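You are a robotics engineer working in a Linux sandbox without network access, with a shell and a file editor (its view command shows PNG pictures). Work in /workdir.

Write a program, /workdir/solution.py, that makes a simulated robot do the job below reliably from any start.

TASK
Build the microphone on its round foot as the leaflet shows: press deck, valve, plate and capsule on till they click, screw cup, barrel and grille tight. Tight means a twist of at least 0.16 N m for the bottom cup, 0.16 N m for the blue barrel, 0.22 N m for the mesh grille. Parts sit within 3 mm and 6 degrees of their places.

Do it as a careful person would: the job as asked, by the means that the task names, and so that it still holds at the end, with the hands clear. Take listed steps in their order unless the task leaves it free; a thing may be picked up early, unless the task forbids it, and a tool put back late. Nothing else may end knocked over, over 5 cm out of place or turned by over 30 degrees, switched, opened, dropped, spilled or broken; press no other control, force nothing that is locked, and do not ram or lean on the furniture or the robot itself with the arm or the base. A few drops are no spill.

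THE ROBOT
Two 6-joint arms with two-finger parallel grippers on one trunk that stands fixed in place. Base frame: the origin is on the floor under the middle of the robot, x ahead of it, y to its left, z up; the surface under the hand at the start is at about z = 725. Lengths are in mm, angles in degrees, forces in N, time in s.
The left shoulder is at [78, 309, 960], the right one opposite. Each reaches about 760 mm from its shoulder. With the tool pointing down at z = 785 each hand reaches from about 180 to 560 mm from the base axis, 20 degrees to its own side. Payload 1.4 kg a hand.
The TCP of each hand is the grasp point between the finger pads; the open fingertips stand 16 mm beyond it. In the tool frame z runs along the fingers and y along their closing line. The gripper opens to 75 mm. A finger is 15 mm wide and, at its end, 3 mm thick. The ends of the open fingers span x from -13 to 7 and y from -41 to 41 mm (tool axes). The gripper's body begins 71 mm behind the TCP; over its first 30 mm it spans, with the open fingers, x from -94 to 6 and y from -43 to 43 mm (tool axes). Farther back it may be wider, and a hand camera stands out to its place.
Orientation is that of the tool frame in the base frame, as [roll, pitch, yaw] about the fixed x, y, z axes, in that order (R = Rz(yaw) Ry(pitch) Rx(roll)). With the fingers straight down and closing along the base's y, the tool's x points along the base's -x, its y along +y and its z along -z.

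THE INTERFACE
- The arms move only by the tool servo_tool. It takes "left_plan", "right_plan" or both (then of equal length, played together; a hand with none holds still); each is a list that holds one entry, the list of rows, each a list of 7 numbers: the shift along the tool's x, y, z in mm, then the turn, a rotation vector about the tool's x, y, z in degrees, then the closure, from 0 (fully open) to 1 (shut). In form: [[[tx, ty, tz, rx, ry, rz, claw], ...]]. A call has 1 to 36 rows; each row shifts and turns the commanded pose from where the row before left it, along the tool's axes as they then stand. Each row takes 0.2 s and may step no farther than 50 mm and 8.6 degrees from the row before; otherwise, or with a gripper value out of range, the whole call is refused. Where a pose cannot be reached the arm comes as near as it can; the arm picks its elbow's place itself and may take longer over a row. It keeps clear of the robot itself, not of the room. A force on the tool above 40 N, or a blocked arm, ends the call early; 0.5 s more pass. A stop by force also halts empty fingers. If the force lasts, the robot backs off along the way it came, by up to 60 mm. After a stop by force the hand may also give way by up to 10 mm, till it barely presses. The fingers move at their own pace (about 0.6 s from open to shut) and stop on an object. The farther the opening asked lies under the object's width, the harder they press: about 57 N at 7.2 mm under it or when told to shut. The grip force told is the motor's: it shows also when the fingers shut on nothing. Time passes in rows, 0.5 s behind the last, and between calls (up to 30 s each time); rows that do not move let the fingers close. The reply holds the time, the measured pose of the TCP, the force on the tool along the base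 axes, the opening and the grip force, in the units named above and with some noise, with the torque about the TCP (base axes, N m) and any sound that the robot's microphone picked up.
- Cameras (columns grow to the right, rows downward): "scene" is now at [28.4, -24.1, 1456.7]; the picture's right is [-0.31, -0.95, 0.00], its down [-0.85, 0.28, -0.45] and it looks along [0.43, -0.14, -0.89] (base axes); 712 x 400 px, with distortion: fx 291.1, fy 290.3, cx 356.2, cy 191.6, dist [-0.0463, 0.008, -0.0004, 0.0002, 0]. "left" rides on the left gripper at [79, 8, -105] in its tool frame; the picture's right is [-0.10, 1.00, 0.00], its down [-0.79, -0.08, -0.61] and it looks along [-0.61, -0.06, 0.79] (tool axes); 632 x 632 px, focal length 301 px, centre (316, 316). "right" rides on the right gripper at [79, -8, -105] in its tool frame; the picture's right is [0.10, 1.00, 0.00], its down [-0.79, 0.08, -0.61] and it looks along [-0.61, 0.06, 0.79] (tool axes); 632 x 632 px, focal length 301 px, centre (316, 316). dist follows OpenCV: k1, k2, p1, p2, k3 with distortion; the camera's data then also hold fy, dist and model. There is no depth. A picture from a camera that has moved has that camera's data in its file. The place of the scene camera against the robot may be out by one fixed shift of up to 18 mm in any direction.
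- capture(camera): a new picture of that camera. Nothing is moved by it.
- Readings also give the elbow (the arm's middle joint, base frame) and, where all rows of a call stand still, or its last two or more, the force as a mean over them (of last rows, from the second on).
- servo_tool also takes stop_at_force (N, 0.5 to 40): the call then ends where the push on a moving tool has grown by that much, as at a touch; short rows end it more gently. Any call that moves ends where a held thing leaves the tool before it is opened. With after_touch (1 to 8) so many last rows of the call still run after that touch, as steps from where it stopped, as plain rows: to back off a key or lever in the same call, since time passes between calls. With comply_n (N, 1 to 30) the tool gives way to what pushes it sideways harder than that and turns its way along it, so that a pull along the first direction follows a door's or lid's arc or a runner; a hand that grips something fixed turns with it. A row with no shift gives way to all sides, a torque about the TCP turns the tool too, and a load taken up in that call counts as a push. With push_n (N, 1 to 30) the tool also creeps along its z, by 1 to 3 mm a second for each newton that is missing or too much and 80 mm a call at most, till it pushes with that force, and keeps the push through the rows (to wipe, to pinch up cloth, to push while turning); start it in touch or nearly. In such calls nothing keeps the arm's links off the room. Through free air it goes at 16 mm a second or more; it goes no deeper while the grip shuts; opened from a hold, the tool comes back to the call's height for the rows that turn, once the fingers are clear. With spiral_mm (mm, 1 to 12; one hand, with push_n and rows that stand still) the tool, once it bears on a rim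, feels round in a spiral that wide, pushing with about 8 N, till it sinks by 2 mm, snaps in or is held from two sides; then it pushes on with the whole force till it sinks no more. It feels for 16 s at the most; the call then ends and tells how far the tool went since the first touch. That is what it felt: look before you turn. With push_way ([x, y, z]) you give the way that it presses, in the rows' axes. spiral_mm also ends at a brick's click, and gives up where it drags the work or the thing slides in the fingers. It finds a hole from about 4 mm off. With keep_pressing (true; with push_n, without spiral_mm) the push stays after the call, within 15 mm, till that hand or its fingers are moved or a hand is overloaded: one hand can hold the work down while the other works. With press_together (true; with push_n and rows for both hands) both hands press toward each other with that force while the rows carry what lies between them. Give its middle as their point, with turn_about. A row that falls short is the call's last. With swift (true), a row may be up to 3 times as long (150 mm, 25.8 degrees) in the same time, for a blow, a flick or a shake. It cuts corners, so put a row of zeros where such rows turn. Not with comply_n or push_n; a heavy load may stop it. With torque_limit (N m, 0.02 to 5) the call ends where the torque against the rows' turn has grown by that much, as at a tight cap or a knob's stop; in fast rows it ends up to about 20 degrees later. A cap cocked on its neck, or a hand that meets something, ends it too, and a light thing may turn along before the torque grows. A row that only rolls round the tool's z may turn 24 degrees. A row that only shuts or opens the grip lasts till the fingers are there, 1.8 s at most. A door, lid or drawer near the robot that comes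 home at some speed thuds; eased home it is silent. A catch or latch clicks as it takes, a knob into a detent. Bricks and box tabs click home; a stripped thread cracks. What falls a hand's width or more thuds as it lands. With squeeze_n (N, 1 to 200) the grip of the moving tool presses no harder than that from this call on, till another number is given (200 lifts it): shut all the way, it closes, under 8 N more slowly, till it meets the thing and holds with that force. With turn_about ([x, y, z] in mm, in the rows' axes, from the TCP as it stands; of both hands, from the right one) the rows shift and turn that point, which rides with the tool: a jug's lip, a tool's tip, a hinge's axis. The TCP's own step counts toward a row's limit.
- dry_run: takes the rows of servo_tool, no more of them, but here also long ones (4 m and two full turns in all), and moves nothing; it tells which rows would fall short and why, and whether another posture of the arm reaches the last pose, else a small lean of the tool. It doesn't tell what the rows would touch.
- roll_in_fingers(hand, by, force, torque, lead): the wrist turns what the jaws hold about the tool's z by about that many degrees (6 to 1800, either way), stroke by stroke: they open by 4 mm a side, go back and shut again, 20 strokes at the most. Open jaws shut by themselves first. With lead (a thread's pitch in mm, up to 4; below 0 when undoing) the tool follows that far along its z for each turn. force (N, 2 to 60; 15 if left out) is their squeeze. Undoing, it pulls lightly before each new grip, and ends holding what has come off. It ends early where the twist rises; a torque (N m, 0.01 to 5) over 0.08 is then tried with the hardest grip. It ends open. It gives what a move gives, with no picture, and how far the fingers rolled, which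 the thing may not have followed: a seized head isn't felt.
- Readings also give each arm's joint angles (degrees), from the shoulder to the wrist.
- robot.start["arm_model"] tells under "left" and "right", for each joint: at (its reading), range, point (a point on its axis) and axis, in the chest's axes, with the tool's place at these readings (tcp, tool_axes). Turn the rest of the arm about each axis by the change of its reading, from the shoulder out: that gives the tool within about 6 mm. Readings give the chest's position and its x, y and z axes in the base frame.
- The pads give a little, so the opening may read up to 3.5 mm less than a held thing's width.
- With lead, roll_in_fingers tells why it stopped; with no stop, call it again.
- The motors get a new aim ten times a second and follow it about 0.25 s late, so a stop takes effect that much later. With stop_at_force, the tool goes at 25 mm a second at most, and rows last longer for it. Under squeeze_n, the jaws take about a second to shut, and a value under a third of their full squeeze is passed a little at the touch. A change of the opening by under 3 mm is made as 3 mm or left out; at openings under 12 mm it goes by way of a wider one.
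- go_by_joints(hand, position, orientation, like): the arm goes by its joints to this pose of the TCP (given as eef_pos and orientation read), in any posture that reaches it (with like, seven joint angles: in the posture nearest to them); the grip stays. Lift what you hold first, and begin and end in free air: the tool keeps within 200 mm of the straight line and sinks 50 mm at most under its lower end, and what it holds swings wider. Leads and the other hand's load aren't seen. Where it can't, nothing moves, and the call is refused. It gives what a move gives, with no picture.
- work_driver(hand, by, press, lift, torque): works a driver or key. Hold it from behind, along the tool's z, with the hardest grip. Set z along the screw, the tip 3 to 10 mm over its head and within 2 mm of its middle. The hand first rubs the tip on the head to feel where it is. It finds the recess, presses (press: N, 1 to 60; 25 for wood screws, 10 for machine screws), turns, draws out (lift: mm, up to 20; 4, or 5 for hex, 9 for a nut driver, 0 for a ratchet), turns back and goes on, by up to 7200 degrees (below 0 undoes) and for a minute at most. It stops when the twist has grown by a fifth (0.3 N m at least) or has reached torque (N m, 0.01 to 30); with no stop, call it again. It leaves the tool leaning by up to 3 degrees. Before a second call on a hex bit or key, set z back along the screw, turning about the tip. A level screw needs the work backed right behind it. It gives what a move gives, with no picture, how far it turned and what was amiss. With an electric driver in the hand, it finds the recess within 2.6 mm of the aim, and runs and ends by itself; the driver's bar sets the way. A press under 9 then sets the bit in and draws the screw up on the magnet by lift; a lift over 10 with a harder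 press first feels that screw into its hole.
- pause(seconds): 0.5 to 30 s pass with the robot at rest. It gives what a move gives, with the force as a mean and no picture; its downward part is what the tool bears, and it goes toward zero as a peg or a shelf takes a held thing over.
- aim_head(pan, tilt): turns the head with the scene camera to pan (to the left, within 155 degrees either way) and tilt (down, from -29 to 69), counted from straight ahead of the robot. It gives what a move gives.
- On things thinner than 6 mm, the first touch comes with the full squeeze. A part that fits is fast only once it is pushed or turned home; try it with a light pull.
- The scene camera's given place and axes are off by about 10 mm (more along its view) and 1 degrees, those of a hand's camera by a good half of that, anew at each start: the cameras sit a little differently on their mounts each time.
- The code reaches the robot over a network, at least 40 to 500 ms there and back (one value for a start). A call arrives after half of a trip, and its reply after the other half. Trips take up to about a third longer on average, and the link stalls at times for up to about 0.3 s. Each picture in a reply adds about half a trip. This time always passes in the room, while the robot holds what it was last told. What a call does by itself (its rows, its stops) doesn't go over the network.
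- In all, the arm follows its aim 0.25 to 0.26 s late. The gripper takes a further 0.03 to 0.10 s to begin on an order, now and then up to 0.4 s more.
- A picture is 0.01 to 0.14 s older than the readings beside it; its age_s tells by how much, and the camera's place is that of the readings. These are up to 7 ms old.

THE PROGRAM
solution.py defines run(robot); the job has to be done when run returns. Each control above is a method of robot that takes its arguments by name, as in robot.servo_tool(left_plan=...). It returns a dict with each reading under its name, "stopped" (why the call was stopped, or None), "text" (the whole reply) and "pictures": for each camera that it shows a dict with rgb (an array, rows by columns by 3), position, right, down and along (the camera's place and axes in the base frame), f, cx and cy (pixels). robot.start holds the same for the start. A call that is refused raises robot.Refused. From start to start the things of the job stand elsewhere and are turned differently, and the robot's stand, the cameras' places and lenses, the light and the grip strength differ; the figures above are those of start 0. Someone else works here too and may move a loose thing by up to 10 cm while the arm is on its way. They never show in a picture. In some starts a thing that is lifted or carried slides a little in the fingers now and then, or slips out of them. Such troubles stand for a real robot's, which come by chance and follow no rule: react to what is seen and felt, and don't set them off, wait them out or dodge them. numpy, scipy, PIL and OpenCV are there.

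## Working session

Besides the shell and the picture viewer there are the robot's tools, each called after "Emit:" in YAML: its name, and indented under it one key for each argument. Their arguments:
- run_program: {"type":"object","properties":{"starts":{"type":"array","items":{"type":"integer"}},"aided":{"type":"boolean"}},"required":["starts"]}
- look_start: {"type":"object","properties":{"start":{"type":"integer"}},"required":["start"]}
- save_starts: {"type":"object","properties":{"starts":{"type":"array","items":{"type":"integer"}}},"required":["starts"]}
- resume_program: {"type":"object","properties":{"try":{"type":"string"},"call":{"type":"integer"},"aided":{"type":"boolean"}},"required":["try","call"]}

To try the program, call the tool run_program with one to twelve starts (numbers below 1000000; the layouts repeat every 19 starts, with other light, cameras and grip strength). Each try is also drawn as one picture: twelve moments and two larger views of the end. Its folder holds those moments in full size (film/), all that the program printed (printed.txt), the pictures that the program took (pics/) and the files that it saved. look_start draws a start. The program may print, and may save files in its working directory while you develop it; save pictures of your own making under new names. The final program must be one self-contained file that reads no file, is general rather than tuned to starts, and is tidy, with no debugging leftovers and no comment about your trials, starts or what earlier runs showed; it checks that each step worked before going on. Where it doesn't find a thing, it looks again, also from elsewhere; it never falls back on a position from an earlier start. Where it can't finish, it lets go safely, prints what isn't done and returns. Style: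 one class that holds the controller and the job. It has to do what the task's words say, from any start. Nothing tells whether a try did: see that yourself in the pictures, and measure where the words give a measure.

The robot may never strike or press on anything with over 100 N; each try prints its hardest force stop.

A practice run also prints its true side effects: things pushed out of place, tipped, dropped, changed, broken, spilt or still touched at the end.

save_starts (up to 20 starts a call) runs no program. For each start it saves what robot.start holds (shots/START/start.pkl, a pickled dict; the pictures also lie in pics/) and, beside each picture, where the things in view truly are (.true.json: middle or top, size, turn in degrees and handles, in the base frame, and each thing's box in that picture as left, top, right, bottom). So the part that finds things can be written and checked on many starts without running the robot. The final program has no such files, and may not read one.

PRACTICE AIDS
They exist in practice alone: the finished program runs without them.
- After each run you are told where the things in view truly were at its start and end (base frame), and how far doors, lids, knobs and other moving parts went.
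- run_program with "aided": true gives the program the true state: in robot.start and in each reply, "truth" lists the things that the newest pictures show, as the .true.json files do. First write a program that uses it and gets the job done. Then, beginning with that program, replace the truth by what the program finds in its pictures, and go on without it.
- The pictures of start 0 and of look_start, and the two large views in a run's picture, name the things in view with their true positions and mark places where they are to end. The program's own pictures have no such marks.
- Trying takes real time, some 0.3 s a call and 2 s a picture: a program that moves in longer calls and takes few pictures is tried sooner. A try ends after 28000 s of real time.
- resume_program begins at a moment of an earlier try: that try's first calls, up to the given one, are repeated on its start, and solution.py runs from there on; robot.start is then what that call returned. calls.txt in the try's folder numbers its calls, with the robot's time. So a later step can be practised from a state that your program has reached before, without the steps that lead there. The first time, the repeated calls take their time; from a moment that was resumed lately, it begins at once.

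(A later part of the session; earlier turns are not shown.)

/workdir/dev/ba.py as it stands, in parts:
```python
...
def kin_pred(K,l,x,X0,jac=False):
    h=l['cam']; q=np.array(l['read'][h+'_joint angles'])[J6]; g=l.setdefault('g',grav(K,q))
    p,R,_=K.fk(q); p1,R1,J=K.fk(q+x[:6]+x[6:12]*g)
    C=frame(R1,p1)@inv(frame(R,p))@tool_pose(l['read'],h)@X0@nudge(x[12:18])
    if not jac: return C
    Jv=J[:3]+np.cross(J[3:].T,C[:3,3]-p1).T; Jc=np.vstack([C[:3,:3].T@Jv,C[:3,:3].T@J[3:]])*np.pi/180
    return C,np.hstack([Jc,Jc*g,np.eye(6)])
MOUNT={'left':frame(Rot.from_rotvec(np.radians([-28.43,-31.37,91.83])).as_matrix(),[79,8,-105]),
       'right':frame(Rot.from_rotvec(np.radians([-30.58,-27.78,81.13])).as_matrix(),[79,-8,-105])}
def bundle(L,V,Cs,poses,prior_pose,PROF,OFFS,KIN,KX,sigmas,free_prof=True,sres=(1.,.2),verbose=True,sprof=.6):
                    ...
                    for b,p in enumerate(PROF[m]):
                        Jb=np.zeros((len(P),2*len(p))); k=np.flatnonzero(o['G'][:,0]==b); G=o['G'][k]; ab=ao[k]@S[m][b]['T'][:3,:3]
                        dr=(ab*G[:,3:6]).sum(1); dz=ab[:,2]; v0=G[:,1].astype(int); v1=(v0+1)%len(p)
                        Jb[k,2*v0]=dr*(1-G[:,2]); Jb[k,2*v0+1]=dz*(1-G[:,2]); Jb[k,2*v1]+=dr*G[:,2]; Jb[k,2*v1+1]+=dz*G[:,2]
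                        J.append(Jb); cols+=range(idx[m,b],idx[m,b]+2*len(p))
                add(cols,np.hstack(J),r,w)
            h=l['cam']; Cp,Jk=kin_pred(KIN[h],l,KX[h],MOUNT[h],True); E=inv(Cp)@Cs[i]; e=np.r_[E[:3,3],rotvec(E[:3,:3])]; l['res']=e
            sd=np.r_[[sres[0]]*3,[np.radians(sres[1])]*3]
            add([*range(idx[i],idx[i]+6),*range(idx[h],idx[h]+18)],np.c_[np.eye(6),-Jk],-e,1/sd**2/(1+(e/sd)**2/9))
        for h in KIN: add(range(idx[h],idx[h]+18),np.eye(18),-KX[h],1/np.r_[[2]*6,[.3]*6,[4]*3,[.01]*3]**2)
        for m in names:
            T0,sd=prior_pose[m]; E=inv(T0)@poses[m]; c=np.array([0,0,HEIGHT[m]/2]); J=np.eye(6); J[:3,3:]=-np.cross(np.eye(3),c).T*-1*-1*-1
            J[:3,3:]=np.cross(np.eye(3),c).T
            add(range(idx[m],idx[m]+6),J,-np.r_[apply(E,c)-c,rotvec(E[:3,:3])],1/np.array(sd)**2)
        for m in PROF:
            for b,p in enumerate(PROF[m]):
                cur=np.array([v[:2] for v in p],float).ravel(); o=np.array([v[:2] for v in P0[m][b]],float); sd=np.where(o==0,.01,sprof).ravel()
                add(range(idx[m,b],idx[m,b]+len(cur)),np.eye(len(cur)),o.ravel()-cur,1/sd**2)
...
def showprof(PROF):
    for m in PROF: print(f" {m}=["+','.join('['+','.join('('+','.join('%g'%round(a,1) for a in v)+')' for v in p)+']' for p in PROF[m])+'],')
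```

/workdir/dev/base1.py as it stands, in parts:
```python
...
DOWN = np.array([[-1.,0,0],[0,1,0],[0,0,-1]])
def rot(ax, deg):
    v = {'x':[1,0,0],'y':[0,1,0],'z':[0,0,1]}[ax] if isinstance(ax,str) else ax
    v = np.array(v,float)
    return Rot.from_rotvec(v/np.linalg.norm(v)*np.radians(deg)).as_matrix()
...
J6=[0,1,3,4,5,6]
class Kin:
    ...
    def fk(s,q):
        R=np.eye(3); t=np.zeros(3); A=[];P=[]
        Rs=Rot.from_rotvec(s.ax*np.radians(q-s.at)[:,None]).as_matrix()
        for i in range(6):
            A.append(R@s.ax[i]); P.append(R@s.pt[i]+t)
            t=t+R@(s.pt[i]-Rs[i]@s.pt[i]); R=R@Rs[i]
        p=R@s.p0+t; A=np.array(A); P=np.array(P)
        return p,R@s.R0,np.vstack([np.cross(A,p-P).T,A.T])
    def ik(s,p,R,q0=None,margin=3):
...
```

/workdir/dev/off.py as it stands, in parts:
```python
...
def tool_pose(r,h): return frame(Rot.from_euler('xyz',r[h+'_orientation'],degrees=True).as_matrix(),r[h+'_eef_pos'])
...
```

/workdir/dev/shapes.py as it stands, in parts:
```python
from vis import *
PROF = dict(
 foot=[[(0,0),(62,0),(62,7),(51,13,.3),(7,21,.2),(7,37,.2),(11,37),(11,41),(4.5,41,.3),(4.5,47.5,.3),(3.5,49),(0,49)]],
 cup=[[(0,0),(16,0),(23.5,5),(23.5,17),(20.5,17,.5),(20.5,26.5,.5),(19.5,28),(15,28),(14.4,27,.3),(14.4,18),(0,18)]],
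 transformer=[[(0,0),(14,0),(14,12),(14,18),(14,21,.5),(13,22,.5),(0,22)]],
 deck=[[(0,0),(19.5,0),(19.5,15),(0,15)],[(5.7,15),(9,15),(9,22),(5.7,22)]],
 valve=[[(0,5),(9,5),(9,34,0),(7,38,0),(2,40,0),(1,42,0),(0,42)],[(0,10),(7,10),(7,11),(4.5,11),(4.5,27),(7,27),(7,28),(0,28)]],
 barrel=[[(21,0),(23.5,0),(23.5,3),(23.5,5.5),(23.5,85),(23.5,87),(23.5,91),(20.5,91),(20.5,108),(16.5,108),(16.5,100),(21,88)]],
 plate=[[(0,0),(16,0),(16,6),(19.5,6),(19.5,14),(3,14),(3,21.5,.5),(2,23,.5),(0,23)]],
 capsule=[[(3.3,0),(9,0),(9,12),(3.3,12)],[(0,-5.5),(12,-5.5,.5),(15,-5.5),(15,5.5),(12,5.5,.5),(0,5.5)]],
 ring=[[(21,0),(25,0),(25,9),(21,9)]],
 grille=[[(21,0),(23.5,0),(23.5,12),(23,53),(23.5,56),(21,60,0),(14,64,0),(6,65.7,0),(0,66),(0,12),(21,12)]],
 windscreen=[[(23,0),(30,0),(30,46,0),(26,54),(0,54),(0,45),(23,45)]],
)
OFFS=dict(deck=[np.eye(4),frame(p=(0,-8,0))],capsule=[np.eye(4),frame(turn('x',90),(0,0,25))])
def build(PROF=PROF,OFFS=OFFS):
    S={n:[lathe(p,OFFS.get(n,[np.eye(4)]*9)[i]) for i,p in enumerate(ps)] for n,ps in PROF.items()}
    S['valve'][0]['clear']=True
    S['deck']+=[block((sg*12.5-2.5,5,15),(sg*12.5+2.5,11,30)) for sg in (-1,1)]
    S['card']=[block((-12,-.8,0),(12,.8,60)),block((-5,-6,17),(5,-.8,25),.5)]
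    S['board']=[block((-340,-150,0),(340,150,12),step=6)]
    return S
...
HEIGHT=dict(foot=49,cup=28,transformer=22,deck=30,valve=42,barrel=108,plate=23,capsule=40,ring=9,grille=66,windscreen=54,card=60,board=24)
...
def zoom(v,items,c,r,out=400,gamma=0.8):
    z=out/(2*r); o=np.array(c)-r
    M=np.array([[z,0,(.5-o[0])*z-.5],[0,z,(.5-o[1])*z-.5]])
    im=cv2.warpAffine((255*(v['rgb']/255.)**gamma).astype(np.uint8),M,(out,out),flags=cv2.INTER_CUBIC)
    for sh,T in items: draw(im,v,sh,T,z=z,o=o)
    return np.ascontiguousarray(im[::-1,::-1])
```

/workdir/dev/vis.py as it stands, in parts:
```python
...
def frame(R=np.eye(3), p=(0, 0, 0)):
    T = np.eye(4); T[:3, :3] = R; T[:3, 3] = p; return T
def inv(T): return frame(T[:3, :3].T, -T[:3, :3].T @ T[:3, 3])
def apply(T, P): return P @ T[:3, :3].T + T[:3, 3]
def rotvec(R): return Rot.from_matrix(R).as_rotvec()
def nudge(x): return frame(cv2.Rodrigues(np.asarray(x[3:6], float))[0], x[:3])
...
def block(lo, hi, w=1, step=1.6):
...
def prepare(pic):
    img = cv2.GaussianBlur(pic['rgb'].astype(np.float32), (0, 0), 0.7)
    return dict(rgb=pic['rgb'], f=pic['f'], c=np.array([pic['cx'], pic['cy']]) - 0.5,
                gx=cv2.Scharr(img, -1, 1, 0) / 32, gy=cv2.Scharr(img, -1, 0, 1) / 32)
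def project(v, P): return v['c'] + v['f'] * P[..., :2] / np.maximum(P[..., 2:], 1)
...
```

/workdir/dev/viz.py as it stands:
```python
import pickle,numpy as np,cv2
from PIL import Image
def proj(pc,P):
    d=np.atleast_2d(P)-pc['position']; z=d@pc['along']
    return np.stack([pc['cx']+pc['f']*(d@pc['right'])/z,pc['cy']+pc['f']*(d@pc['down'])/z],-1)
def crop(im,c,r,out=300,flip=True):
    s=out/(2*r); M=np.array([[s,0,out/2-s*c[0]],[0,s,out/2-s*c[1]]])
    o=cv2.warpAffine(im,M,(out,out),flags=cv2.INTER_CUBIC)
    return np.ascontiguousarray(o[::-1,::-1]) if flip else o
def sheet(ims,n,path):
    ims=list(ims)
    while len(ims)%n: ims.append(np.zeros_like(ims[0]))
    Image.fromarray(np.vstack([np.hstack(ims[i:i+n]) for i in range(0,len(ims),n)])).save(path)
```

View /tmp/v/a.png

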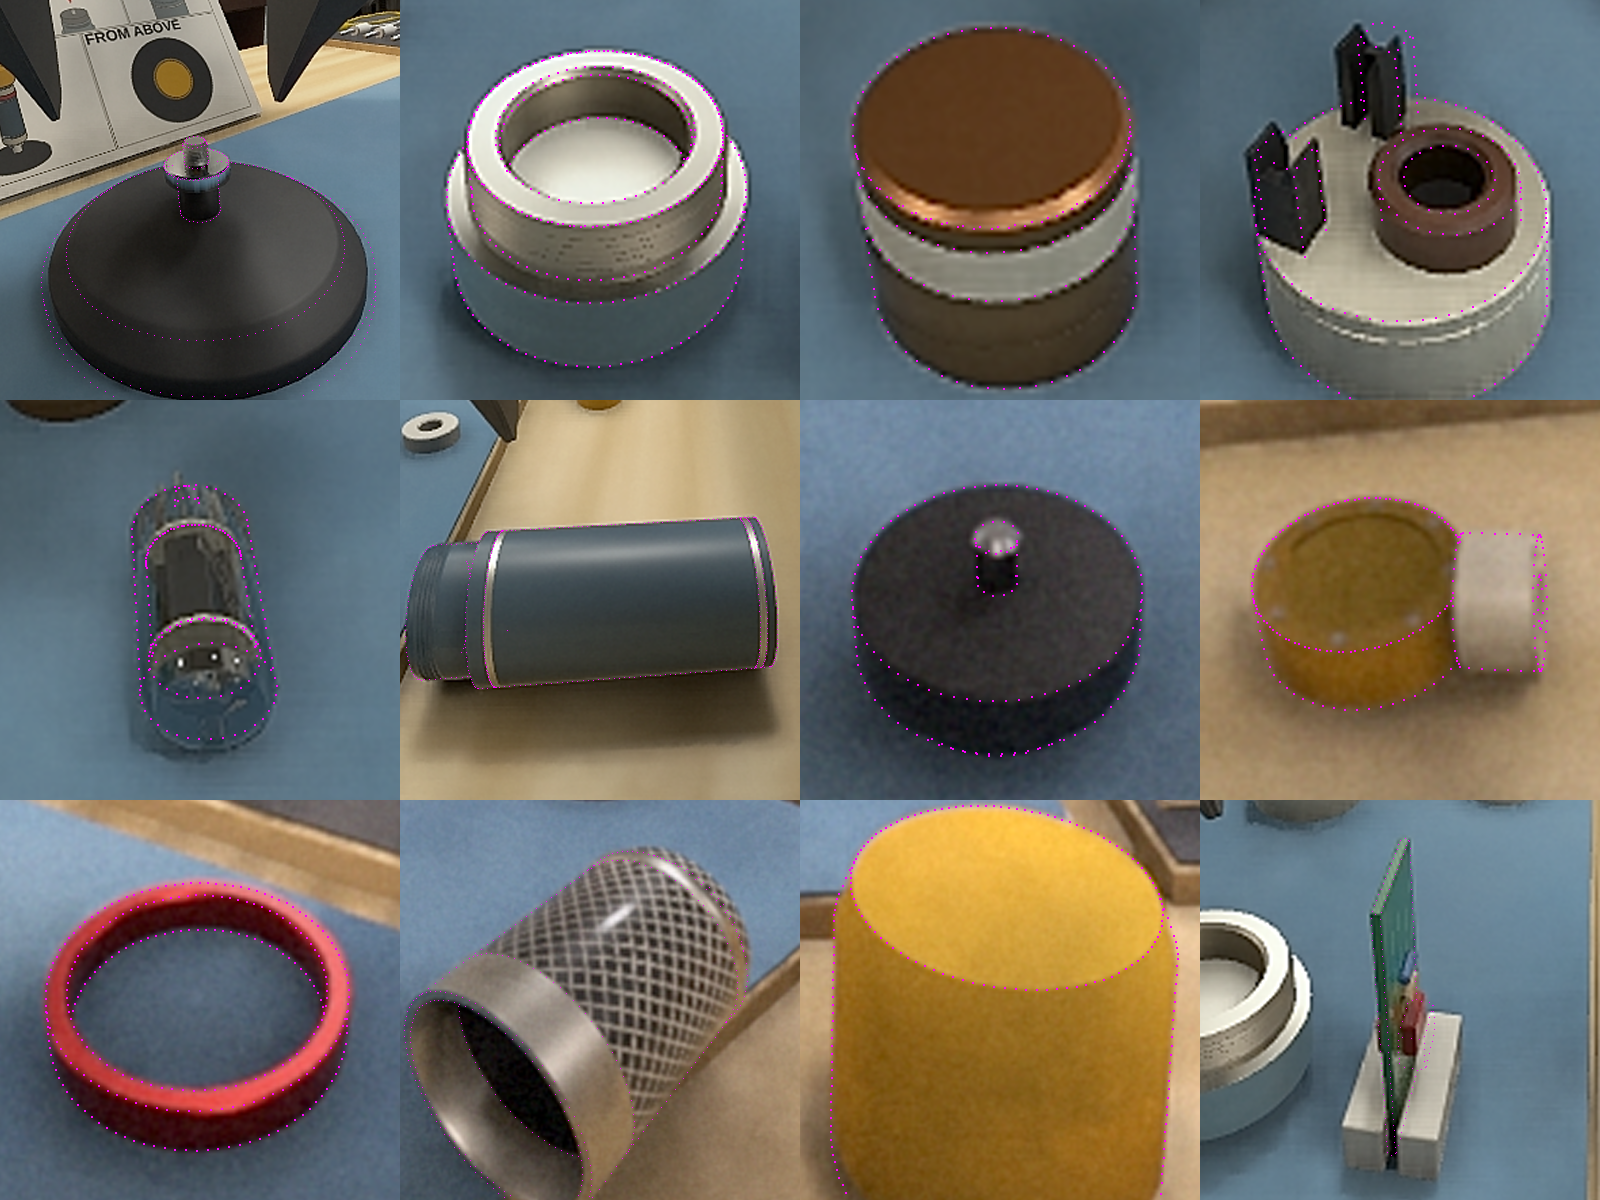

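```bash
cd /workdir; cat > /tmp/r.py <<'E'
import sys; sys.path.insert(0,'dev')
from off import *
from base1 import rot,DOWN
d=pickle.load(open('shots/0/start.pkl','rb'))
K=Kin(d['arm_model']['left'],np.array(d['chest position']))
for tilt,yaws in ((0,(0,45,90,112)),(15,(0,)),(30,(0,)),(45,(0,45,90)),(-30,(0,)),(-45,(0,45))):
  for yaw in yaws:
    out=[]
    for z in (740,780,820,860,900,930,960,990,1020):
        ok=[r for r in range(100,760,10) if K.ik(np.array([60+r,300,z]),rot('z',yaw)@rot('y',-tilt)@DOWN,np.array([0,20,100,40,90,yaw]),2) is not None]
        out.append('%d:%d-%d'%(z,min(ok),max(ok)) if ok else '%d:-'%z)
    print(tilt,yaw,*out)
L=pickle.load(open('runs/006_start0/log.pkl','rb'))
X=[];Y=[]
for l in L[:23]:
    q=np.array(l['read']['left_joint angles'])[J6]; T=tool_pose(l['read'],'left'); p,R,J=K.fk(q); pc,Rc=l['cmd']['left']
    X.append(np.degrees(np.linalg.solve(J,np.r_[pc-T[:3,3],rotvec(Rc@T[:3,:3].T)]))); Y.append(J.T@np.r_[np.array(l['read']['left_force'])/1000,l['read']['left_torque']])
X=np.array(X);Y=np.array(Y); print(np.c_[X,Y][:12])
for j in range(6): c=np.polyfit(X[:,j],Y[:,j],1); print(j,c,np.std(Y[:,j]-np.polyval(c,X[:,j])))
E
python3 /tmp/r.py
```

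```text
0 0 740:100-490 780:100-480 820:100-480 860:100-460 900:100-450 930:100-420 960:100-390 990:100-350 1020:170-280
0 45 740:100-500 780:100-500 820:100-490 860:100-480 900:100-460 930:100-440 960:100-410 990:100-370 1020:180-290
0 90 740:110-530 780:100-530 820:100-520 860:100-510 900:100-490 930:100-470 960:100-440 990:130-400 1020:210-320
0 112 740:130-550 780:100-540 820:100-540 860:100-520 900:100-500 930:100-480 960:110-450 990:150-410 1020:230-340
15 0 740:140-550 780:110-550 820:100-540 860:100-530 900:100-520 930:100-500 960:100-490 990:100-470 1020:100-440
30 0 740:200-610 780:190-610 820:130-610 860:100-600 900:100-580 930:100-570 960:100-560 990:100-540 1020:100-520
45 0 740:260-670 780:260-670 820:230-670 860:140-660 900:120-650 930:100-640 960:100-630 990:100-620 1020:100-600
45 45 740:190-630 780:170-630 820:100-620 860:100-620 900:100-610 930:110-600 960:120-580 990:140-570 1020:150-550
45 90 740:260-510 780:260-510 820:260-500 860:260-480 900:260-450 930:260-420 960:260-360 990:- 1020:-
-30 0 740:100-350 780:100-340 820:100-320 860:100-290 900:100-250 930:100-200 960:- 990:- 1020:-
-45 0 740:100-280 780:100-260 820:100-240 860:100-210 900:100-160 930:- 960:- 990:- 1020:-
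-45 45 740:100-330 780:100-310 820:100-290 860:100-260 900:100-210 930:100-140 960:- 990:- 1020:-
[[ 0.2  1.4 -1.8 -0.2 -0.1  0.3 -0.  -0.   1.3  1.1  0.  -0. ]
 [-0.2  1.7 -1.8  1.   0.1  0.6  0.6  0.8  1.7  1.4 -0.2  0. ]
 [-0.2  0.9 -1.2 -0.6  0.1  0.5  0.2  0.6  1.7  1.2 -0.1  0. ]
 [-0.2  0.8 -0.9 -1.   0.   0.6  0.3  0.4  1.4  0.8 -0.1 -0. ]
 [-0.   0.9 -0.8 -1.  -0.7 -0.1  0.3  0.5  1.5  1.1 -0.1  0.2]
 [ 0.2  1.1 -0.8 -1.1  0.8  0.4 -0.7  0.4  1.4  1.   0.3 -0.3]
 [ 0.3  1.  -0.8 -1.  -0.6 -0.6 -0.1  0.7  1.8  1.4  0.1 -0. ]
 [ 0.1  1.2 -1.1 -1.2 -0.4 -0.4 -0.4  0.1  0.9  0.6  0.2  0. ]
 [-0.1  1.2 -1.2 -0.8 -0.6 -0.3  0.4  0.8  1.9  1.4 -0.1  0.2]
 [ 0.4  1.3 -1.4 -0.3  0.9  0.5 -0.5  1.   1.9  1.3  0.1 -0.2]
 [-0.3  1.7 -2.2 -0.1 -0.5 -0.3  0.6  1.   1.9  1.5 -0.1  0.1]
 [-0.3  1.1 -1.1 -1.2 -0.3 -0.3  0.1 -0.2  0.9  0.7 -0.   0. ]]
0 [-1.3  0.1] 0.28152262834220876
1 [0.5 0. ] 0.38980596645708876
2 [-0.1  1.5] 0.3847785347672215
3 [0.3 1.4] 0.24420093856426603
4 [0.1 0. ] 0.09806919515352708
5 [-0.2  0. ] 0.12658263677530002
```

```bash
cd /workdir; python3 - <<'E'
s=open('dev/ba.py').read()
s=s.replace("""    C=frame(R1,p1)@inv(frame(R,p))@tool_pose(l['read'],h)@X0@nudge(x[12:18])
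""","""    o=np.array([60,300 if h=='left' else -300,960.])
    C=frame(p=o)@nudge(x[18:24])@frame(p=-o)@frame(R1,p1)@inv(frame(R,p))@tool_pose(l['read'],h)@X0@nudge(x[12:18])
""").replace("""    return C,np.hstack([Jc,Jc*g,np.eye(6)])""","""    Rt=C[:3,:3].T; Jb=np.block([[Rt,Rt@np.cross(np.eye(3),C[:3,3]-o).T],[np.zeros((3,3)),Rt]])
    return C,np.hstack([Jc,Jc*g,np.eye(6),Jb])""").replace("n+=18","n+=24").replace("idx[h]+18","idx[h]+24").replace("np.eye(18),-KX[h],1/np.r_[[2]*6,[.3]*6,[4]*3,[.01]*3]**2","np.eye(24),-KX[h],1/np.r_[.5,.5,1,3,2,2,[.02,.03,.05,.5,.5,.1],[4]*3,[.01]*3,[10]*3,[.01]*3]**2")
open('dev/ba.py','w').write(s)
s=open('dev/shapes.py').read()
a=s.index('PROF = dict('); b=s.index('OFFS=')
s=s[:a]+'''PROF = dict(
 foot=[[(0,0),(60,0),(62,2,0),(62,7,.5),(52,14,.3),(8,20,.2),(8,36.5,.2),(12,36.5),(12,40),(4.5,40,.3),(4.5,47.5,.3),(3.5,49),(0,49)]],
 cup=[[(0,0),(16,0),(23.5,5),(23.5,18),(20,18,.5),(20,27,.3),(19.3,28),(15.5,28),(14.7,27,.3),(14.7,18),(0,18)]],
 transformer=[[(0,0),(13.2,0),(13.9,.8,0),(13.9,11.9),(13.9,18.1),(13.9,21,.3),(13,22,.5),(0,22)]],
 deck=[[(0,0),(19.4,0),(19.4,15.3),(0,15.3)],[(5.2,15.3),(9,15.3),(9,22.3),(5.7,22.3)]],
 valve=[[(0,5.1),(8.9,5.1),(8.9,34.2,0),(6.2,37.5,0),(1.6,39.4,0),(1.2,42,0),(0,42)],[(0,10),(7.4,10),(7.4,10.9),(4.5,10.9,.3),(4.5,27.3,.3),(7.4,27.3),(7.4,28.2),(0,28.2)]],
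 barrel=[[(21.5,0),(23.5,0),(23.5,3.1),(23.5,5.2),(23.5,84),(23.5,86),(23.5,90.7),(20.5,90.7),(20,108),(16.6,108),(16.6,100),(21.5,88)]],
 plate=[[(0,0),(15.2,0),(15.2,5.6),(19.5,5.6),(19.5,14.4),(2.8,14.4),(2.8,21.5,.5),(2,23,.5),(0,23)]],
 capsule=[[(3.4,0),(8.9,0),(8.9,11),(3.4,11)],[(0,-5),(15,-5),(15,5),(0,5)]],
 ring=[[(22,0),(24.4,0),(24.9,.6,0),(24.9,8.4,.3),(24.4,9,.5),(22,9,.5),(21.4,8.4,.3),(21.4,.6,0)]],
 grille=[[(21.6,0),(23.5,0),(23.5,12.4),(23.2,52.8),(23.5,55.6),(20.9,59.9,0),(13.9,64.2,0),(6,65.7,0),(0,66),(0,12.7),(21.6,12.7)]],
 windscreen=[[(23,0),(30,0),(30,47,0),(27,54),(0,54),(0,45),(23,45)]],
)
'''+s[b:]
s=s.replace("block((sg*12.5-2.5,5,15),(sg*12.5+2.5,11,30))","block((sg*12.7-2.5,5,15.3),(sg*12.7+2.5,11,29.5),.5)").replace("[block((-12,-.8,0),(12,.8,60)),block((-5,-6,17),(5,-.8,25),.5)]","[block((-12,2.2,0),(12,3.8,60)),block((-5,-3,18),(5,2.2,26),.5)]")
open('dev/shapes.py','w').write(s)
E
cat > /tmp/s6.py <<'E'
import sys; sys.path.insert(0,'dev')
from ba import *
L=pickle.load(open('runs/006_start0/log.pkl','rb')); res,poses,pp,_,KX=pickle.load(open('/tmp/s3.pkl','rb')); masks=pickle.load(open('/tmp/masks.pkl','rb'))
d=pickle.load(open('shots/0/start.pkl','rb'))
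KIN={h:Kin(d['arm_model'][h],np.array(d['chest position'])) for h in ('left','right')}
V=[]
for l in L:
    v=prepare(l['pic']); v['mask']=masks[l['cam']]; V.append(v)
KX={}
for h in KIN:
    I=[i for i,l in enumerate(L) if l['cam']==h and 0<i<48]; sd=np.r_[.5,.5,1,3,2,2,[.02,.03,.05,.5,.5,.1],[4]*3,[.01]*3,[10]*3,[.01]*3]
    def f(x):
        r=[]
        for i in I:
            E=inv(kin_pred(KIN[h],L[i],x*sd,MOUNT[h]))@res[i]; r+=[*E[:3,3],*np.degrees(rotvec(E[:3,:3]))*5]
        return np.r_[r,x*.6]
    KX[h]=least_squares(f,np.zeros(24),loss='soft_l1').x*sd
res=[kin_pred(KIN[l['cam']],l,KX[l['cam']],MOUNT[l['cam']]) for l in L]
for n in ('foot','windscreen','card','ring'): poses[n]=pp[n][0]
bundle(L,V,res,poses,pp,PROF,OFFS,KIN,KX,(3,3,2,2,2,1.5,1.5,1.2,1.2,1,1,1),sres=(.5,.1),verbose=False,sprof=.4)
pickle.dump((res,poses,pp,PROF,KX),open('/tmp/s6.pkl','wb'))
showprof(PROF); print(V[0]['f'],V[-1]['f'])
for h in KX: print(h,KX[h][:6],KX[h][6:12],KX[h][12:15],np.degrees(KX[h][15:18]),KX[h][18:21],np.degrees(KX[h][21:]))
E=np.array([l['res'] for l in L]); E[:,3:]*=57.3; print(E[:28].std(0),E[28:].std(0))
for n in poses: print(n,apply(poses[n],np.array([0,0,HEIGHT[n]/2])),poses[n][:3,2],poses[n][:3,1])
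S=build(PROF); ims=[]
for n,c0,r,I in (('deck',(0,0,17),26,(6,7,8,9)),('card',(0,0,32),36,(19,20,21,22)),('valve',(0,0,21),25,(10,11)),('foot',(0,0,38),22,(0,7))):
    for i in I:
        X=inv(res[i])@poses[n]; c=apply(X,np.array(c0,float)); ims.append(zoom(V[i],[(S[n],X)],project(V[i],c),r*301/np.linalg.norm(c),400,.6))
sheet(ims,4,'/tmp/v/a.png')
E
time python3 /tmp/s6.py
```

```text
 foot=[[(0,0),(60,0),(62,0.4,0),(62,7.4,0.5),(52.3,14.3,0.3),(8,19.7,0.2),(8,34.8,0.2),(12.6,34.8),(12.6,40.4),(4.6,40.4,0.3),(4.6,47.4,0.3),(3.8,49.6),(0,49.6)]],
 cup=[[(0,-0),(15.9,-0),(23.6,5.3),(23.6,18.1),(19.8,18.1,0.5),(19.7,28.1,0.3),(19.6,28.2),(15.4,28.2),(14.7,26.8,0.3),(14.7,17.9),(0,17.9)]],
 transformer=[[(0,0),(13.2,0),(13.9,0.3,0),(13.9,12.1),(13.9,18.3),(13.9,21.2,0.3),(14,21.5,0.5),(0,21.5)]],
 deck=[[(0,0),(19.4,0),(19.4,15.3),(0,15.3)],[(5.3,15.5),(9,15.5),(9,22.3),(5.8,22.3)]],
 valve=[[(0,5),(8.9,5),(8.9,34.2,0),(5.9,37,0),(1.8,39.3,0),(1.6,42.2,0),(0,42.2)],[(0,10.3),(7.5,10.3),(7.5,10.6),(6,10.6,0.3),(6,27.9,0.3),(7.1,27.9),(7.1,28),(0,28)]],
 barrel=[[(21.9,-0),(23.5,0),(23.5,3.1),(23.5,5.2),(23.5,85.3),(23.5,85.4),(23.5,90.5),(20.7,90.5),(19.7,108.5),(16.8,108.5),(16.8,100),(21.9,87.9)]],
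 plate=[[(0,0),(15.1,0),(15.1,5.6),(19.4,5.6),(19.4,14.5),(2.7,14.5),(2.7,21.5,0.5),(2.7,22.4,0.5),(0,22.4)]],
 capsule=[[(3.4,0),(8.8,-0),(8.8,10.6),(3.4,10.6)],[(0,-4.9),(14.9,-4.9),(14.9,5.1),(0,5.1)]],
 ring=[[(22.4,0),(24.1,0),(24.7,0.6,0),(24.7,8.3,0.3),(24.9,8.4,0.5),(21.2,8.4,0.5),(21.3,8.3,0.3),(21.3,1,0)]],
 grille=[[(21.6,-0),(23.4,0),(23.4,12.4),(23.2,52.4),(23.5,56.3),(20.9,59.9,0),(13.9,64.4,0),(6,65.9,0),(0,66),(0,12.8),(21.6,12.8)]],
 windscreen=[[(23,0),(29.9,0),(29.9,47,0),(27.8,53.3),(0,53.3),(0,45),(23,45)]],
300.7695276646812 300.557199681899
left [ 0.1 -0.1  1.1  2.2  0.9  0.2] [0.  0.  0.  0.3 0.4 0. ] [-2.1 -2.8 -1.3] [-0.4  0.3  0.2] [12.8 -1.6  1.2] [-0.1 -0.7 -0.1]
right [-0.2 -0.1  0.2 -2.2 -1.7  2. ] [ 0.   0.   0.   0.3  0.5 -0. ] [ 2.6 -3.4  5.2] [-0.  -0.2 -0.1] [-9.7 -3.1 -0.9] [-0.2 -0.9 -0.2]
[0.6 0.3 0.4 0.1 0.1 0.1] [0.5 0.2 0.2 0.1 0.1 0.1]
foot [587.3  15.  761.5] [-0. -0.  1.] [-0.9 -0.3 -0. ]
cup [455.6 195.8 751. ] [-0.  0.  1.] [ 1. -0.  0.]
transformer [575.3 207.  748. ] [-0. -0.  1.] [ 0.4 -0.9  0. ]
deck [471.9  75.5 752.1] [-0.  0.  1.] [ 0.1  1.  -0. ]
plate [ 477.9 -167.7  748.5] [-0. -0.  1.] [ 1.  -0.3  0. ]
ring [ 491.  -332.4  741.5] [-0. -0.  1.] [0.2 1.  0. ]
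windscreen [ 316.6 -330.1  752.1] [-0. -0.  1.] [-1.   0.2 -0. ]
card [408.8 198.5 767.2] [-0.  0.  1.] [ 1. -0.  0.]
board [520.4 -30.  736.4] [-0. -0.  1.] [ 1. -0.  0.]
valve [533.4 149.7 745.9] [0.8 0.6 0. ] [-0. -0.  1.]
barrel [304.8 178.3 748.6] [1.  0.1 0. ] [-0. -0.  1.]
capsule [321.7 -13.6 732.5] [ 0.3  0.9 -0.1] [0.  0.1 1. ]
grille [ 378.5 -227.9  760.3] [ 0.2 -1.  -0. ] [ 0. -0.  1.]
real	0m53.025s
user	0m51.969s
sys	0m1.035s
```

View /tmp/v/a.png

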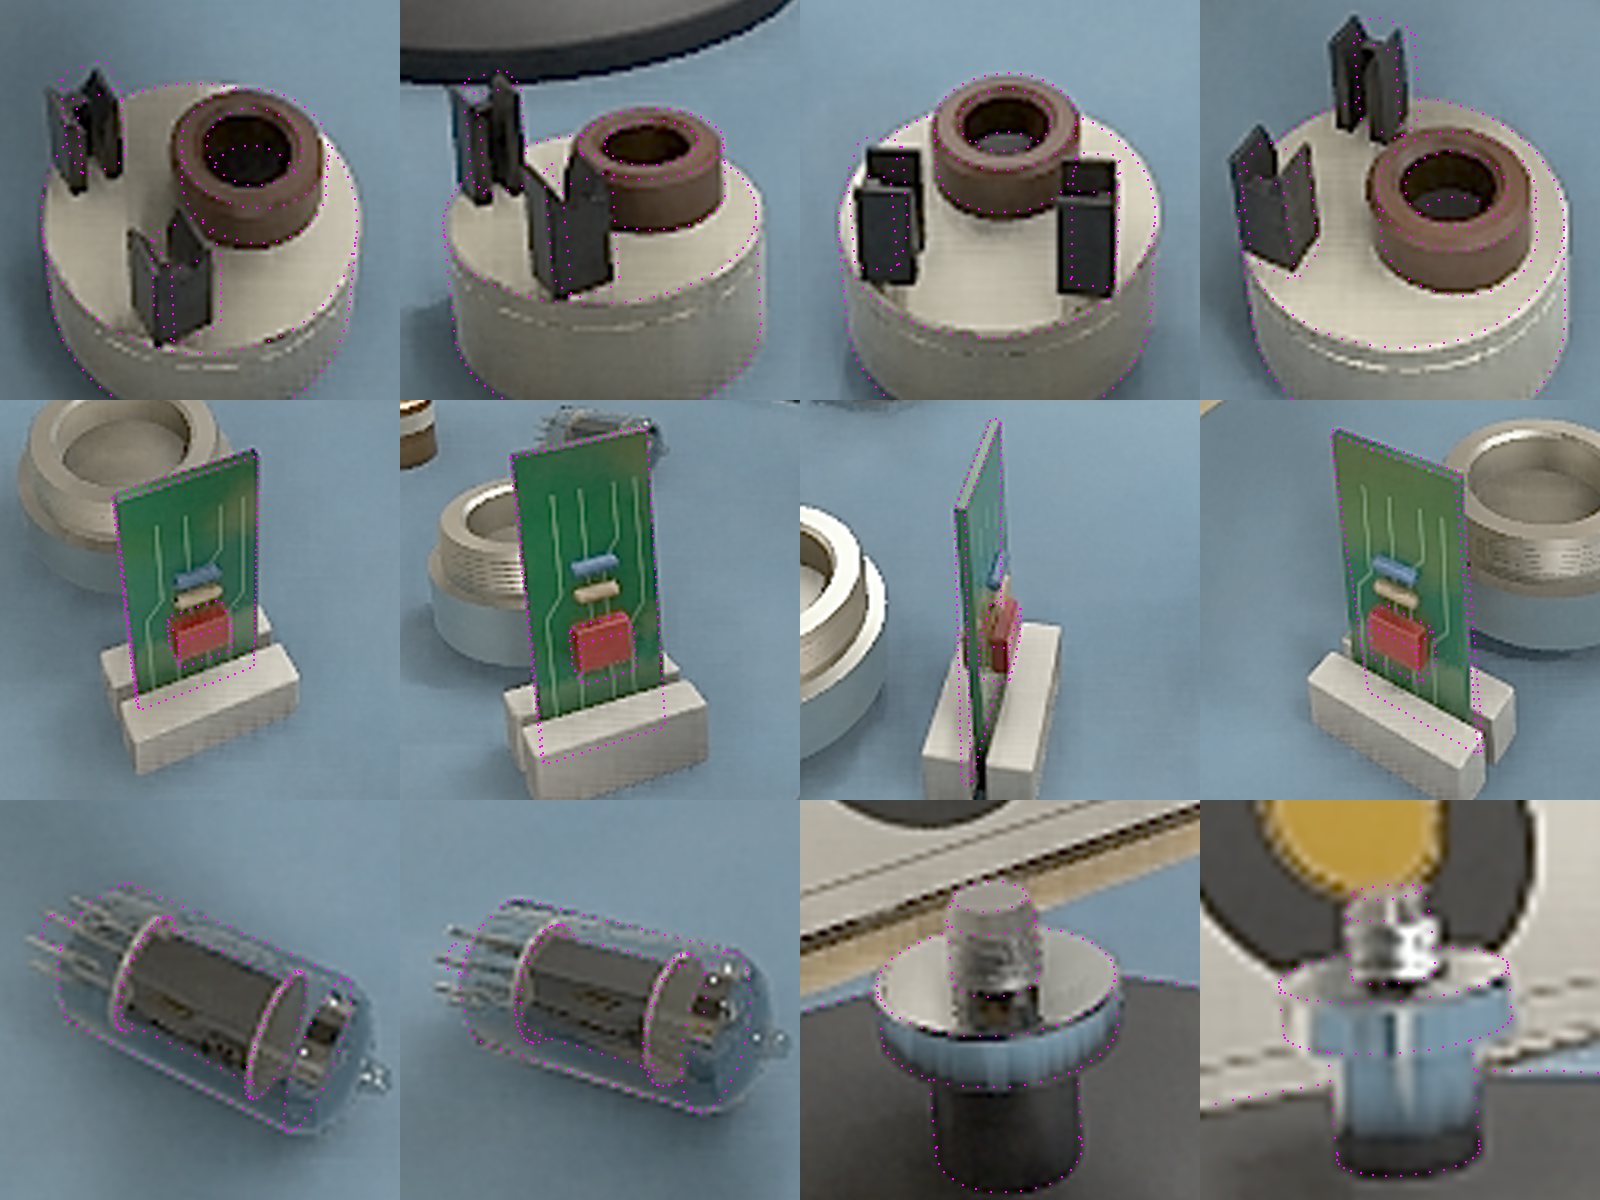

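```bash
cd /workdir; cat > dev/p_head.py <<'E'
"""Builds the valve microphone on its round foot, as the leaflet shows.

The hand cameras find the parts by fitting edge models of them. The same fits feed a Kalman filter
that learns how far the arms and cameras truly are from their readings. Lengths are in mm.
"""
import cv2
import numpy as np
from scipy.spatial.transform import Rotation

HANDS = ("left", "right")
UP = np.array([0.0, 0.0, 1.0])
DOWN = np.diag([-1.0, 1.0, -1.0])
RAD = np.pi / 180


# ---------------------------------------------------------------- geometry

def unit(v):
    return v / (np.linalg.norm(v, axis=-1, keepdims=True) + 1e-12)


def turn(axis, degrees):
    axis = np.eye(3)["xyz".index(axis)] if isinstance(axis, str) else unit(np.asarray(axis, float))
    return cv2.Rodrigues(axis * degrees * RAD)[0]


def rotvec(R):
    return Rotation.from_matrix(R).as_rotvec()


def frame(R=np.eye(3), p=(0, 0, 0)):
    T = np.eye(4)
    T[:3, :3], T[:3, 3] = R, p
    return T


def inv(T):
    return frame(T[:3, :3].T, -T[:3, :3].T @ T[:3, 3])


def apply(T, points):
    return np.asarray(points) @ T[:3, :3].T + T[:3, 3]


def nudge(x):
    """The pose change given by a shift and a rotation vector."""
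    return frame(cv2.Rodrigues(np.array(x[3:6], float))[0], x[:3])


def gap(T0, T1):
    """The shift and rotation vector, in base axes, that lead from T0 to T1."""
    return np.r_[T1[:3, 3] - T0[:3, 3], rotvec(T1[:3, :3] @ T0[:3, :3].T)]


def blend(T0, T1, share):
    d = gap(T0, T1) * share
    return frame(cv2.Rodrigues(d[3:])[0] @ T0[:3, :3], T0[:3, 3] + d[:3])


def shifted(T, by):
    return frame(p=by) @ T


def skew(v):
    return np.array([[0, -v[2], v[1]], [v[2], 0, -v[0]], [-v[1], v[0], 0]])


def cross(a, b):
    return a[..., [1, 2, 0]] * b[..., [2, 0, 1]] - a[..., [2, 0, 1]] * b[..., [1, 2, 0]]


def lean(a, b=UP):
    """The angle between two directions, in degrees."""
    return np.degrees(np.arccos(np.clip(unit(a) @ unit(b), -1, 1)))


def swing(a, b):
    """The smallest rotation that takes direction a to direction b."""
    return turn(cross(a, b) + 1e-12, lean(a, b))


def heading(v):
    return np.degrees(np.arctan2(v[1], v[0]))


# ---------------------------------------------------------------- the arms

JOINTS = [0, 1, 3, 4, 5, 6]
DEAD_BAND = np.array([0.3, 0.6, 0.65, 0.6, 0.6, 0.5])


def arm_chain(start, hand):
    model, chest = start["arm_model"][hand], np.array(start["chest position"])
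    axes = Rotation.from_matrix(np.array(model["tool_axes"]).T).as_matrix()
    return {"at": np.array(model["at"])[JOINTS], "range": np.array(model["range"])[JOINTS],
            "point": np.array(model["point"])[JOINTS] + chest,
            "axis": unit(np.array(model["axis"])[JOINTS]),
            "tool": frame(axes, model["tcp"] + chest)}


def forward(arm, q):
    """The tool's pose, its Jacobian per degree, and a point on each joint's axis."""
    R, t, axes, points = np.eye(3), np.zeros(3), np.empty((6, 3)), np.empty((6, 3))
    for i, angle in enumerate((q - arm["at"]) * RAD):
        step = cv2.Rodrigues(arm["axis"][i] * angle)[0]
        axes[i], points[i] = R @ arm["axis"][i], R @ arm["point"][i] + t
        R = R @ step
        t = points[i] - R @ arm["point"][i]
    T = frame(R, t) @ arm["tool"]
    return T, np.vstack([cross(axes, T[:3, 3] - points).T, axes.T]) * RAD, points


def gravity_arms(T, J):
    """The lever of the hand's weight about each joint, in units of 100 mm."""
    return -(J[2] + cross(J[3:].T, T[:3, :3] @ [-35, 0, -90])[:, 2]) / RAD / 100

E
cat > dev/exp1.py <<'E'
import pickle
np.set_printoptions(precision=1, suppress=True, linewidth=200)
STD={'stopped','text','time','chest position','chest axes','head pan, tilt','truth','pictures','taken'}
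class Rec:
    def __init__(s,r): s.r=r; s.start=r.start; s.Refused=r.Refused; s.log=[('start',{},r.start,'')]; s.tag=''; s.truth={t['name']:t for t in r.start.get('truth',[])}
    def __getattr__(s,n):
        def f(**k):
            o=getattr(s.r,n)(**k); s.log.append((n,k,o,s.tag))
            for t in o.get('truth',[]): s.truth[t['name']]=t
            ex={a:b for a,b in o.items() if a not in STD and not a.startswith(('left_','right_')) and 'joints allow' not in a}
            if ex or o['stopped']: print('   !',len(s.log)-1,n,o.get('time'),o['stopped'],ex)
            return o
        return f
    def save(s): pickle.dump(s.log,open('log.pkl','wb'))
CAL0={'left':np.r_[.1,-.1,1.1,2.2,.9,.2, 0,0,0,.3,.4,0, 12.8,-1.6,1.2,np.radians([-.1,-.7,-.1])],
      'right':np.r_[-.2,-.1,.2,-2.2,-1.7,2., 0,0,0,.3,.5,0, -9.7,-3.1,-.9,np.radians([-.2,-.9,-.2])]}
class M:
    def __init__(s,robot):
        s.robot=robot; s.reply=robot.start; s.arms={h:arm_chain(robot.start,h) for h in HANDS}
        s.cal=CAL0; s.closure={h:0. for h in HANDS}
        s.aim={h:s.joints(h) for h in HANDS}; s.bias={h:np.zeros(6) for h in HANDS}; s.way={h:np.zeros(6) for h in HANDS}
    def joints(s,h):
        q=np.array(s.reply[h+'_joint angles'])[JOINTS]; T,J,_=forward(s.arms[h],q)
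        read=frame(Rotation.from_euler('xyz',s.reply[h+'_orientation'],degrees=True).as_matrix(),s.reply[h+'_eef_pos'])
        w=np.array([10]*3+[1900]*3); J=J*w[:,None]
        return q+np.linalg.solve(J.T@J+np.eye(6)/.03**2,J.T@(gap(T,read)*w))
    def true(s,h,q):
        c=s.cal[h]; T,J,_=forward(s.arms[h],q); T,J,P=forward(s.arms[h],q+c[:6]+c[6:12]*gravity_arms(T,J)*1.1)
        o=np.array([60,300 if h=='left' else -300,960.])
        return frame(p=o)@nudge(c[12:18])@frame(p=-o)@T,J
    def tool(s,h): return s.true(h,s.joints(h))[0]
    def solve(s,h,T,q=None,margin=2):
        q=s.joints(h) if q is None else q; w=np.array([1,1,1,300,300,300.]); rng=s.arms[h]['range']
        for i in range(40):
            U,J=s.true(h,q); e=gap(U,T)*w
            if e@e<1e-3: return q
            J=J*w[:,None]; d=np.linalg.solve(J.T@J+.01*np.eye(6),J.T@e)
            q=np.clip(q+d*min(1,20/np.abs(d).max()),rng[:,0]+margin,rng[:,1]-margin)
    def play(s,h,aims,still=0,**k):
        rows=[]; T0=forward(s.arms[h],s.aim[h])[0]
        for q in aims:
            T1=forward(s.arms[h],q)[0]; d=gap(T0,T1); n=int(max(np.linalg.norm(d[:3])/49.5,np.linalg.norm(d[3:])/RAD/8.5))+1
            for i in range(n):
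                R=blend(T0,T1,i/n)[:3,:3]; rows.append([*(d[:3]@R/n).tolist(),*(d[3:]@R/n/RAD).tolist(),s.closure[h]])
            T0=T1; s.aim[h]=q
        rows+=[[0]*6+[s.closure[h]]]*still
        for i in range(0,len(rows),36): s.reply=s.robot.servo_tool(**{h+'_plan':[rows[i:i+36]]},**k)
        return s.reply
    def follow(s,h,path,still=0,**k):
        q0=last=s.joints(h); aims=[]; moved=np.zeros(6)
        for q in path:
            m=np.abs(q-last)>.04; s.way[h]=np.where(m,np.sign(q-last),s.way[h]); last=np.where(m,q,last)
            aims.append(q+s.bias[h]+DEAD_BAND*s.way[h])
        return s.play(h,aims,still,**k)
    def shares(s,n):
        t=np.arange(1,n+3)/(n+2); return np.interp(t,[0,.5/(n+2),1-2./(n+2),1-1./(n+2),1],[0,.25/(n+.01),1-.7/(n+.5),1-.2/(n+.5),1]) if n>1 else np.array([.7,1])
    def line(s,h,T,step=40,still=0,even=False,**k):
        q=s.joints(h); T0=s.true(h,q)[0]; d=gap(T0,T); n=int(max(np.linalg.norm(d[:3])/step,np.linalg.norm(d[3:])/RAD/7))+1; path=[]
        for t in (np.arange(1,n+1)/n if even else s.shares(n)):
            q=s.solve(h,blend(T0,T,t),q); assert q is not None,('unreachable',T[:3,3]); path.append(q)
        return s.follow(h,path,still,**k)
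    def swing(s,h,T,still=0):
        q0=s.joints(h); q1=s.solve(h,T); assert q1 is not None,('unreachable',T[:3,3]); n=int(np.abs(q1-q0).max()/7)+1
        return s.follow(h,[q0+(q1-q0)*t for t in s.shares(n)],still)
    def settle(s,h,T,tol=.5,n=5,verbose=True):
        g=s.solve(h,T)
        for i in range(n):
            q=s.joints(h); e=gap(s.true(h,q)[0],T)
            if verbose: print('  settle',h,s.reply['time'],e[:3],e[3:]/RAD,'dq',np.array2string(g-q,precision=2),s.way[h])
            if np.linalg.norm(e[:3])<tol and np.linalg.norm(e[3:])<.4*RAD: return
            s.bias[h]=s.aim[h]-q-DEAD_BAND*s.way[h] if i else s.bias[h]+.6*(s.aim[h]-q-DEAD_BAND*s.way[h]-s.bias[h])
            s.follow(h,[g],1)
    def grip(s,h,width,**k):
        s.closure[h]=float(np.clip(1-width/75,0,1)); r=s.play(h,[],1,**k); print('  grip',width,r[h+'_gripper_width'],r[h+'_gripper_force'],r['time']); return r
    def snap(s,cam,tag=''):
        s.robot.tag=tag; r=s.robot.capture(camera=cam); s.robot.tag=''; return r
    def pose(s,h,p,yaw=0,tilt=0):
        az=heading(np.array(p[:2])-[60,300 if h=='left' else -300]); return frame(turn('z',az+yaw)@turn('y',-tilt)@DOWN,p)
    def show(s,h,tag=''):
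        r=s.reply; T=s.tool(h); print(tag,h,'t',r['time'],T[:3,3],'z',T[:3,2]/RAD,'F',r[h+'_force'],r[h+'_torque'],'w',r[h+'_gripper_width'],'aim-q',s.aim[h]-s.joints(h))
    def tr(s,n):
        t=[v for k,v in s.robot.truth.items() if n in k][0]; print('  truth',n,t['centre'],t['yaw'],t['tilt'],t['foot_top_z']); return np.array(t['centre'],float)
def run(robot):
    robot=Rec(robot)
    try: job(M(robot))
    finally: robot.save()
E
cat > /tmp/job.py <<'E'
def job(m):
    L,R='left','right'
    m.swing(L,m.pose(L,[330,130,930],-55,25),1)
    for k,(yaw,tilt,w) in enumerate([(0,0,75),(90,0,75),(-90,0,75),(45,0,30),(-45,30,30),(0,45,30)]):
        m.closure[R]=1-w/75
        m.swing(R,m.pose(R,[345,30,900],yaw,tilt),2); m.snap(L,'gripper')
        if k in (0,3): m.snap(R,'own')
    m.grip(R,0); m.snap(R,'own'); m.snap(L,'gripper')
    m.swing(R,m.pose(R,[280,-350,950]))
    for w in (47,20,0): m.grip(L,w); m.snap(L,'own')
    m.grip(L,50)
    c=m.tr('foot'); G=m.pose(L,[c[0],c[1],737+37],0,42)
    m.swing(L,G@frame(p=(0,0,-90)),1); m.snap(L,'foot')
    m.line(L,G@frame(p=(0,0,-30)),1e9 and 20,1); m.settle(L,G@frame(p=(0,0,-30))); m.snap(L,'foot')
    m.line(L,G,10,1); m.settle(L,G); m.snap(L,'foot'); m.show(L)
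    m.grip(L,0); m.play(L,[],3); m.show(L,'gripped'); m.snap(L,'foot held')
    m.line(L,shifted(G,[-10,5,70]),10,3); m.show(L,'lifted'); m.snap(L,'foot held'); m.tr('foot')
    P=m.pose(L,[265,62,725+37],-20,30); P=frame(turn('z',heading(P[:3,2])-heading(G[:3,2]))@G[:3,:3],P[:3,3])
    m.line(L,shifted(P,[0,0,85]),25,3); m.show(L,'over'); m.snap(L,'foot held'); m.tr('foot')
    m.line(L,shifted(P,[0,0,10]),10,2); m.show(L,'near')
    for i in range(4):
        m.follow(L,[m.solve(L,shifted(P,[0,0,5-5*i]))],3); m.show(L,'down')
    m.grip(L,50); m.show(L,'open'); m.line(L,P@frame(p=(0,0,-60)),20,1); m.snap(L,'foot'); m.tr('foot')
E
cat dev/p_head.py dev/exp1.py /tmp/job.py > solution.py; cat > /tmp/fake.py <<'E'
import pickle,sys,runpy,numpy as np
from scipy.spatial.transform import Rotation as Rot
sys.path.insert(0,'/workdir/dev')
from base1 import Kin,J6
import json
class Fake:
    """kinematic stand-in, only to catch typos and unreachable poses before a real try"""
    class Refused(Exception): pass
    def __init__(s,n=0):
        s.start=pickle.load(open(f'/workdir/shots/{n}/start.pkl','rb')); s.start['truth']=[t for c in ('scene','left','right') for t in json.load(open(f'/workdir/shots/{n}/pics/000_{c}.true.json'))['things']]
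        s.st={k:v for k,v in s.start.items() if k not in('arm_model','truth')}; s.K={h:Kin(s.start['arm_model'][h],np.array(s.start['chest position'])) for h in ('left','right')}
        s.q={h:s.K[h].at.copy() for h in s.K}
    def servo_tool(s,**k):
        for h in s.K:
            if h+'_plan' in k:
                rows=k[h+'_plan'][0]; assert 1<=len(rows)<=36
                for r in rows:
                    assert np.linalg.norm(r[:3])<=50 and (np.linalg.norm(r[3:6])<=8.6 or (abs(r[5])<=24 and not any(r[:5]))),r
                    p,R,_=s.K[h].fk(s.q[h]); q=s.K[h].ik(p+R@r[:3],R@Rot.from_rotvec(np.radians(r[3:6])).as_matrix(),s.q[h],0)
                    if q is None: print('FAKE: short'); break
                    s.q[h]=q
                p,R,_=s.K[h].fk(s.q[h]); s.st[h+'_eef_pos']=list(p); s.st[h+'_orientation']=list(Rot.from_matrix(R).as_euler('xyz',degrees=True)); s.st[h+'_joint angles']=list(np.insert(s.q[h],2,0))
        s.st['time']=round(s.st['time']+.2*len(rows)+.6,1); return dict(s.st)
    def __getattr__(s,n): return lambda **k: dict(s.st)
import os; os.chdir('/tmp')
runpy.run_path('/workdir/solution.py')['run'](Fake(int(sys.argv[1]) if len(sys.argv)>1 else 0))
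E
python3 /tmp/fake.py | tail -5 | cut -c1-200
```

```text
Traceback (most recent call last):
  File "/tmp/fake.py", line 26, in <module>
    runpy.run_path('/workdir/solution.py')['run'](Fake(int(sys.argv[1]) if len(sys.argv)>1 else 0))
    ~~~~~~~~~~~~~~~~~~~~~~~~~~~~~~~~~~~~~~~~~~~~~^^^^^^^^^^^^^^^^^^^^^^^^^^^^^^^^^^^^^^^^^^^^^^^^^^
  File "/workdir/solution.py", line 201, in run
    try: job(M(robot))
         ~~~^^^^^^^^^^
  File "/workdir/solution.py", line 208, in job
    m.swing(R,m.pose(R,[345,30,900],yaw,tilt),2); m.snap(L,'gripper')
    ~~~~~~~^^^^^^^^^^^^^^^^^^^^^^^^^^^^^^^^^^^^^
  File "/workdir/solution.py", line 179, in swing
    q0=s.joints(h); q1=s.solve(h,T); assert q1 is not None,('unreachable',T[:3,3]); n=int(np.abs(q1-q0).max()/7)+1
                                            ^^^^^^^^^^^^^^
AssertionError: ('unreachable', array([345.,  30., 900.]))
```

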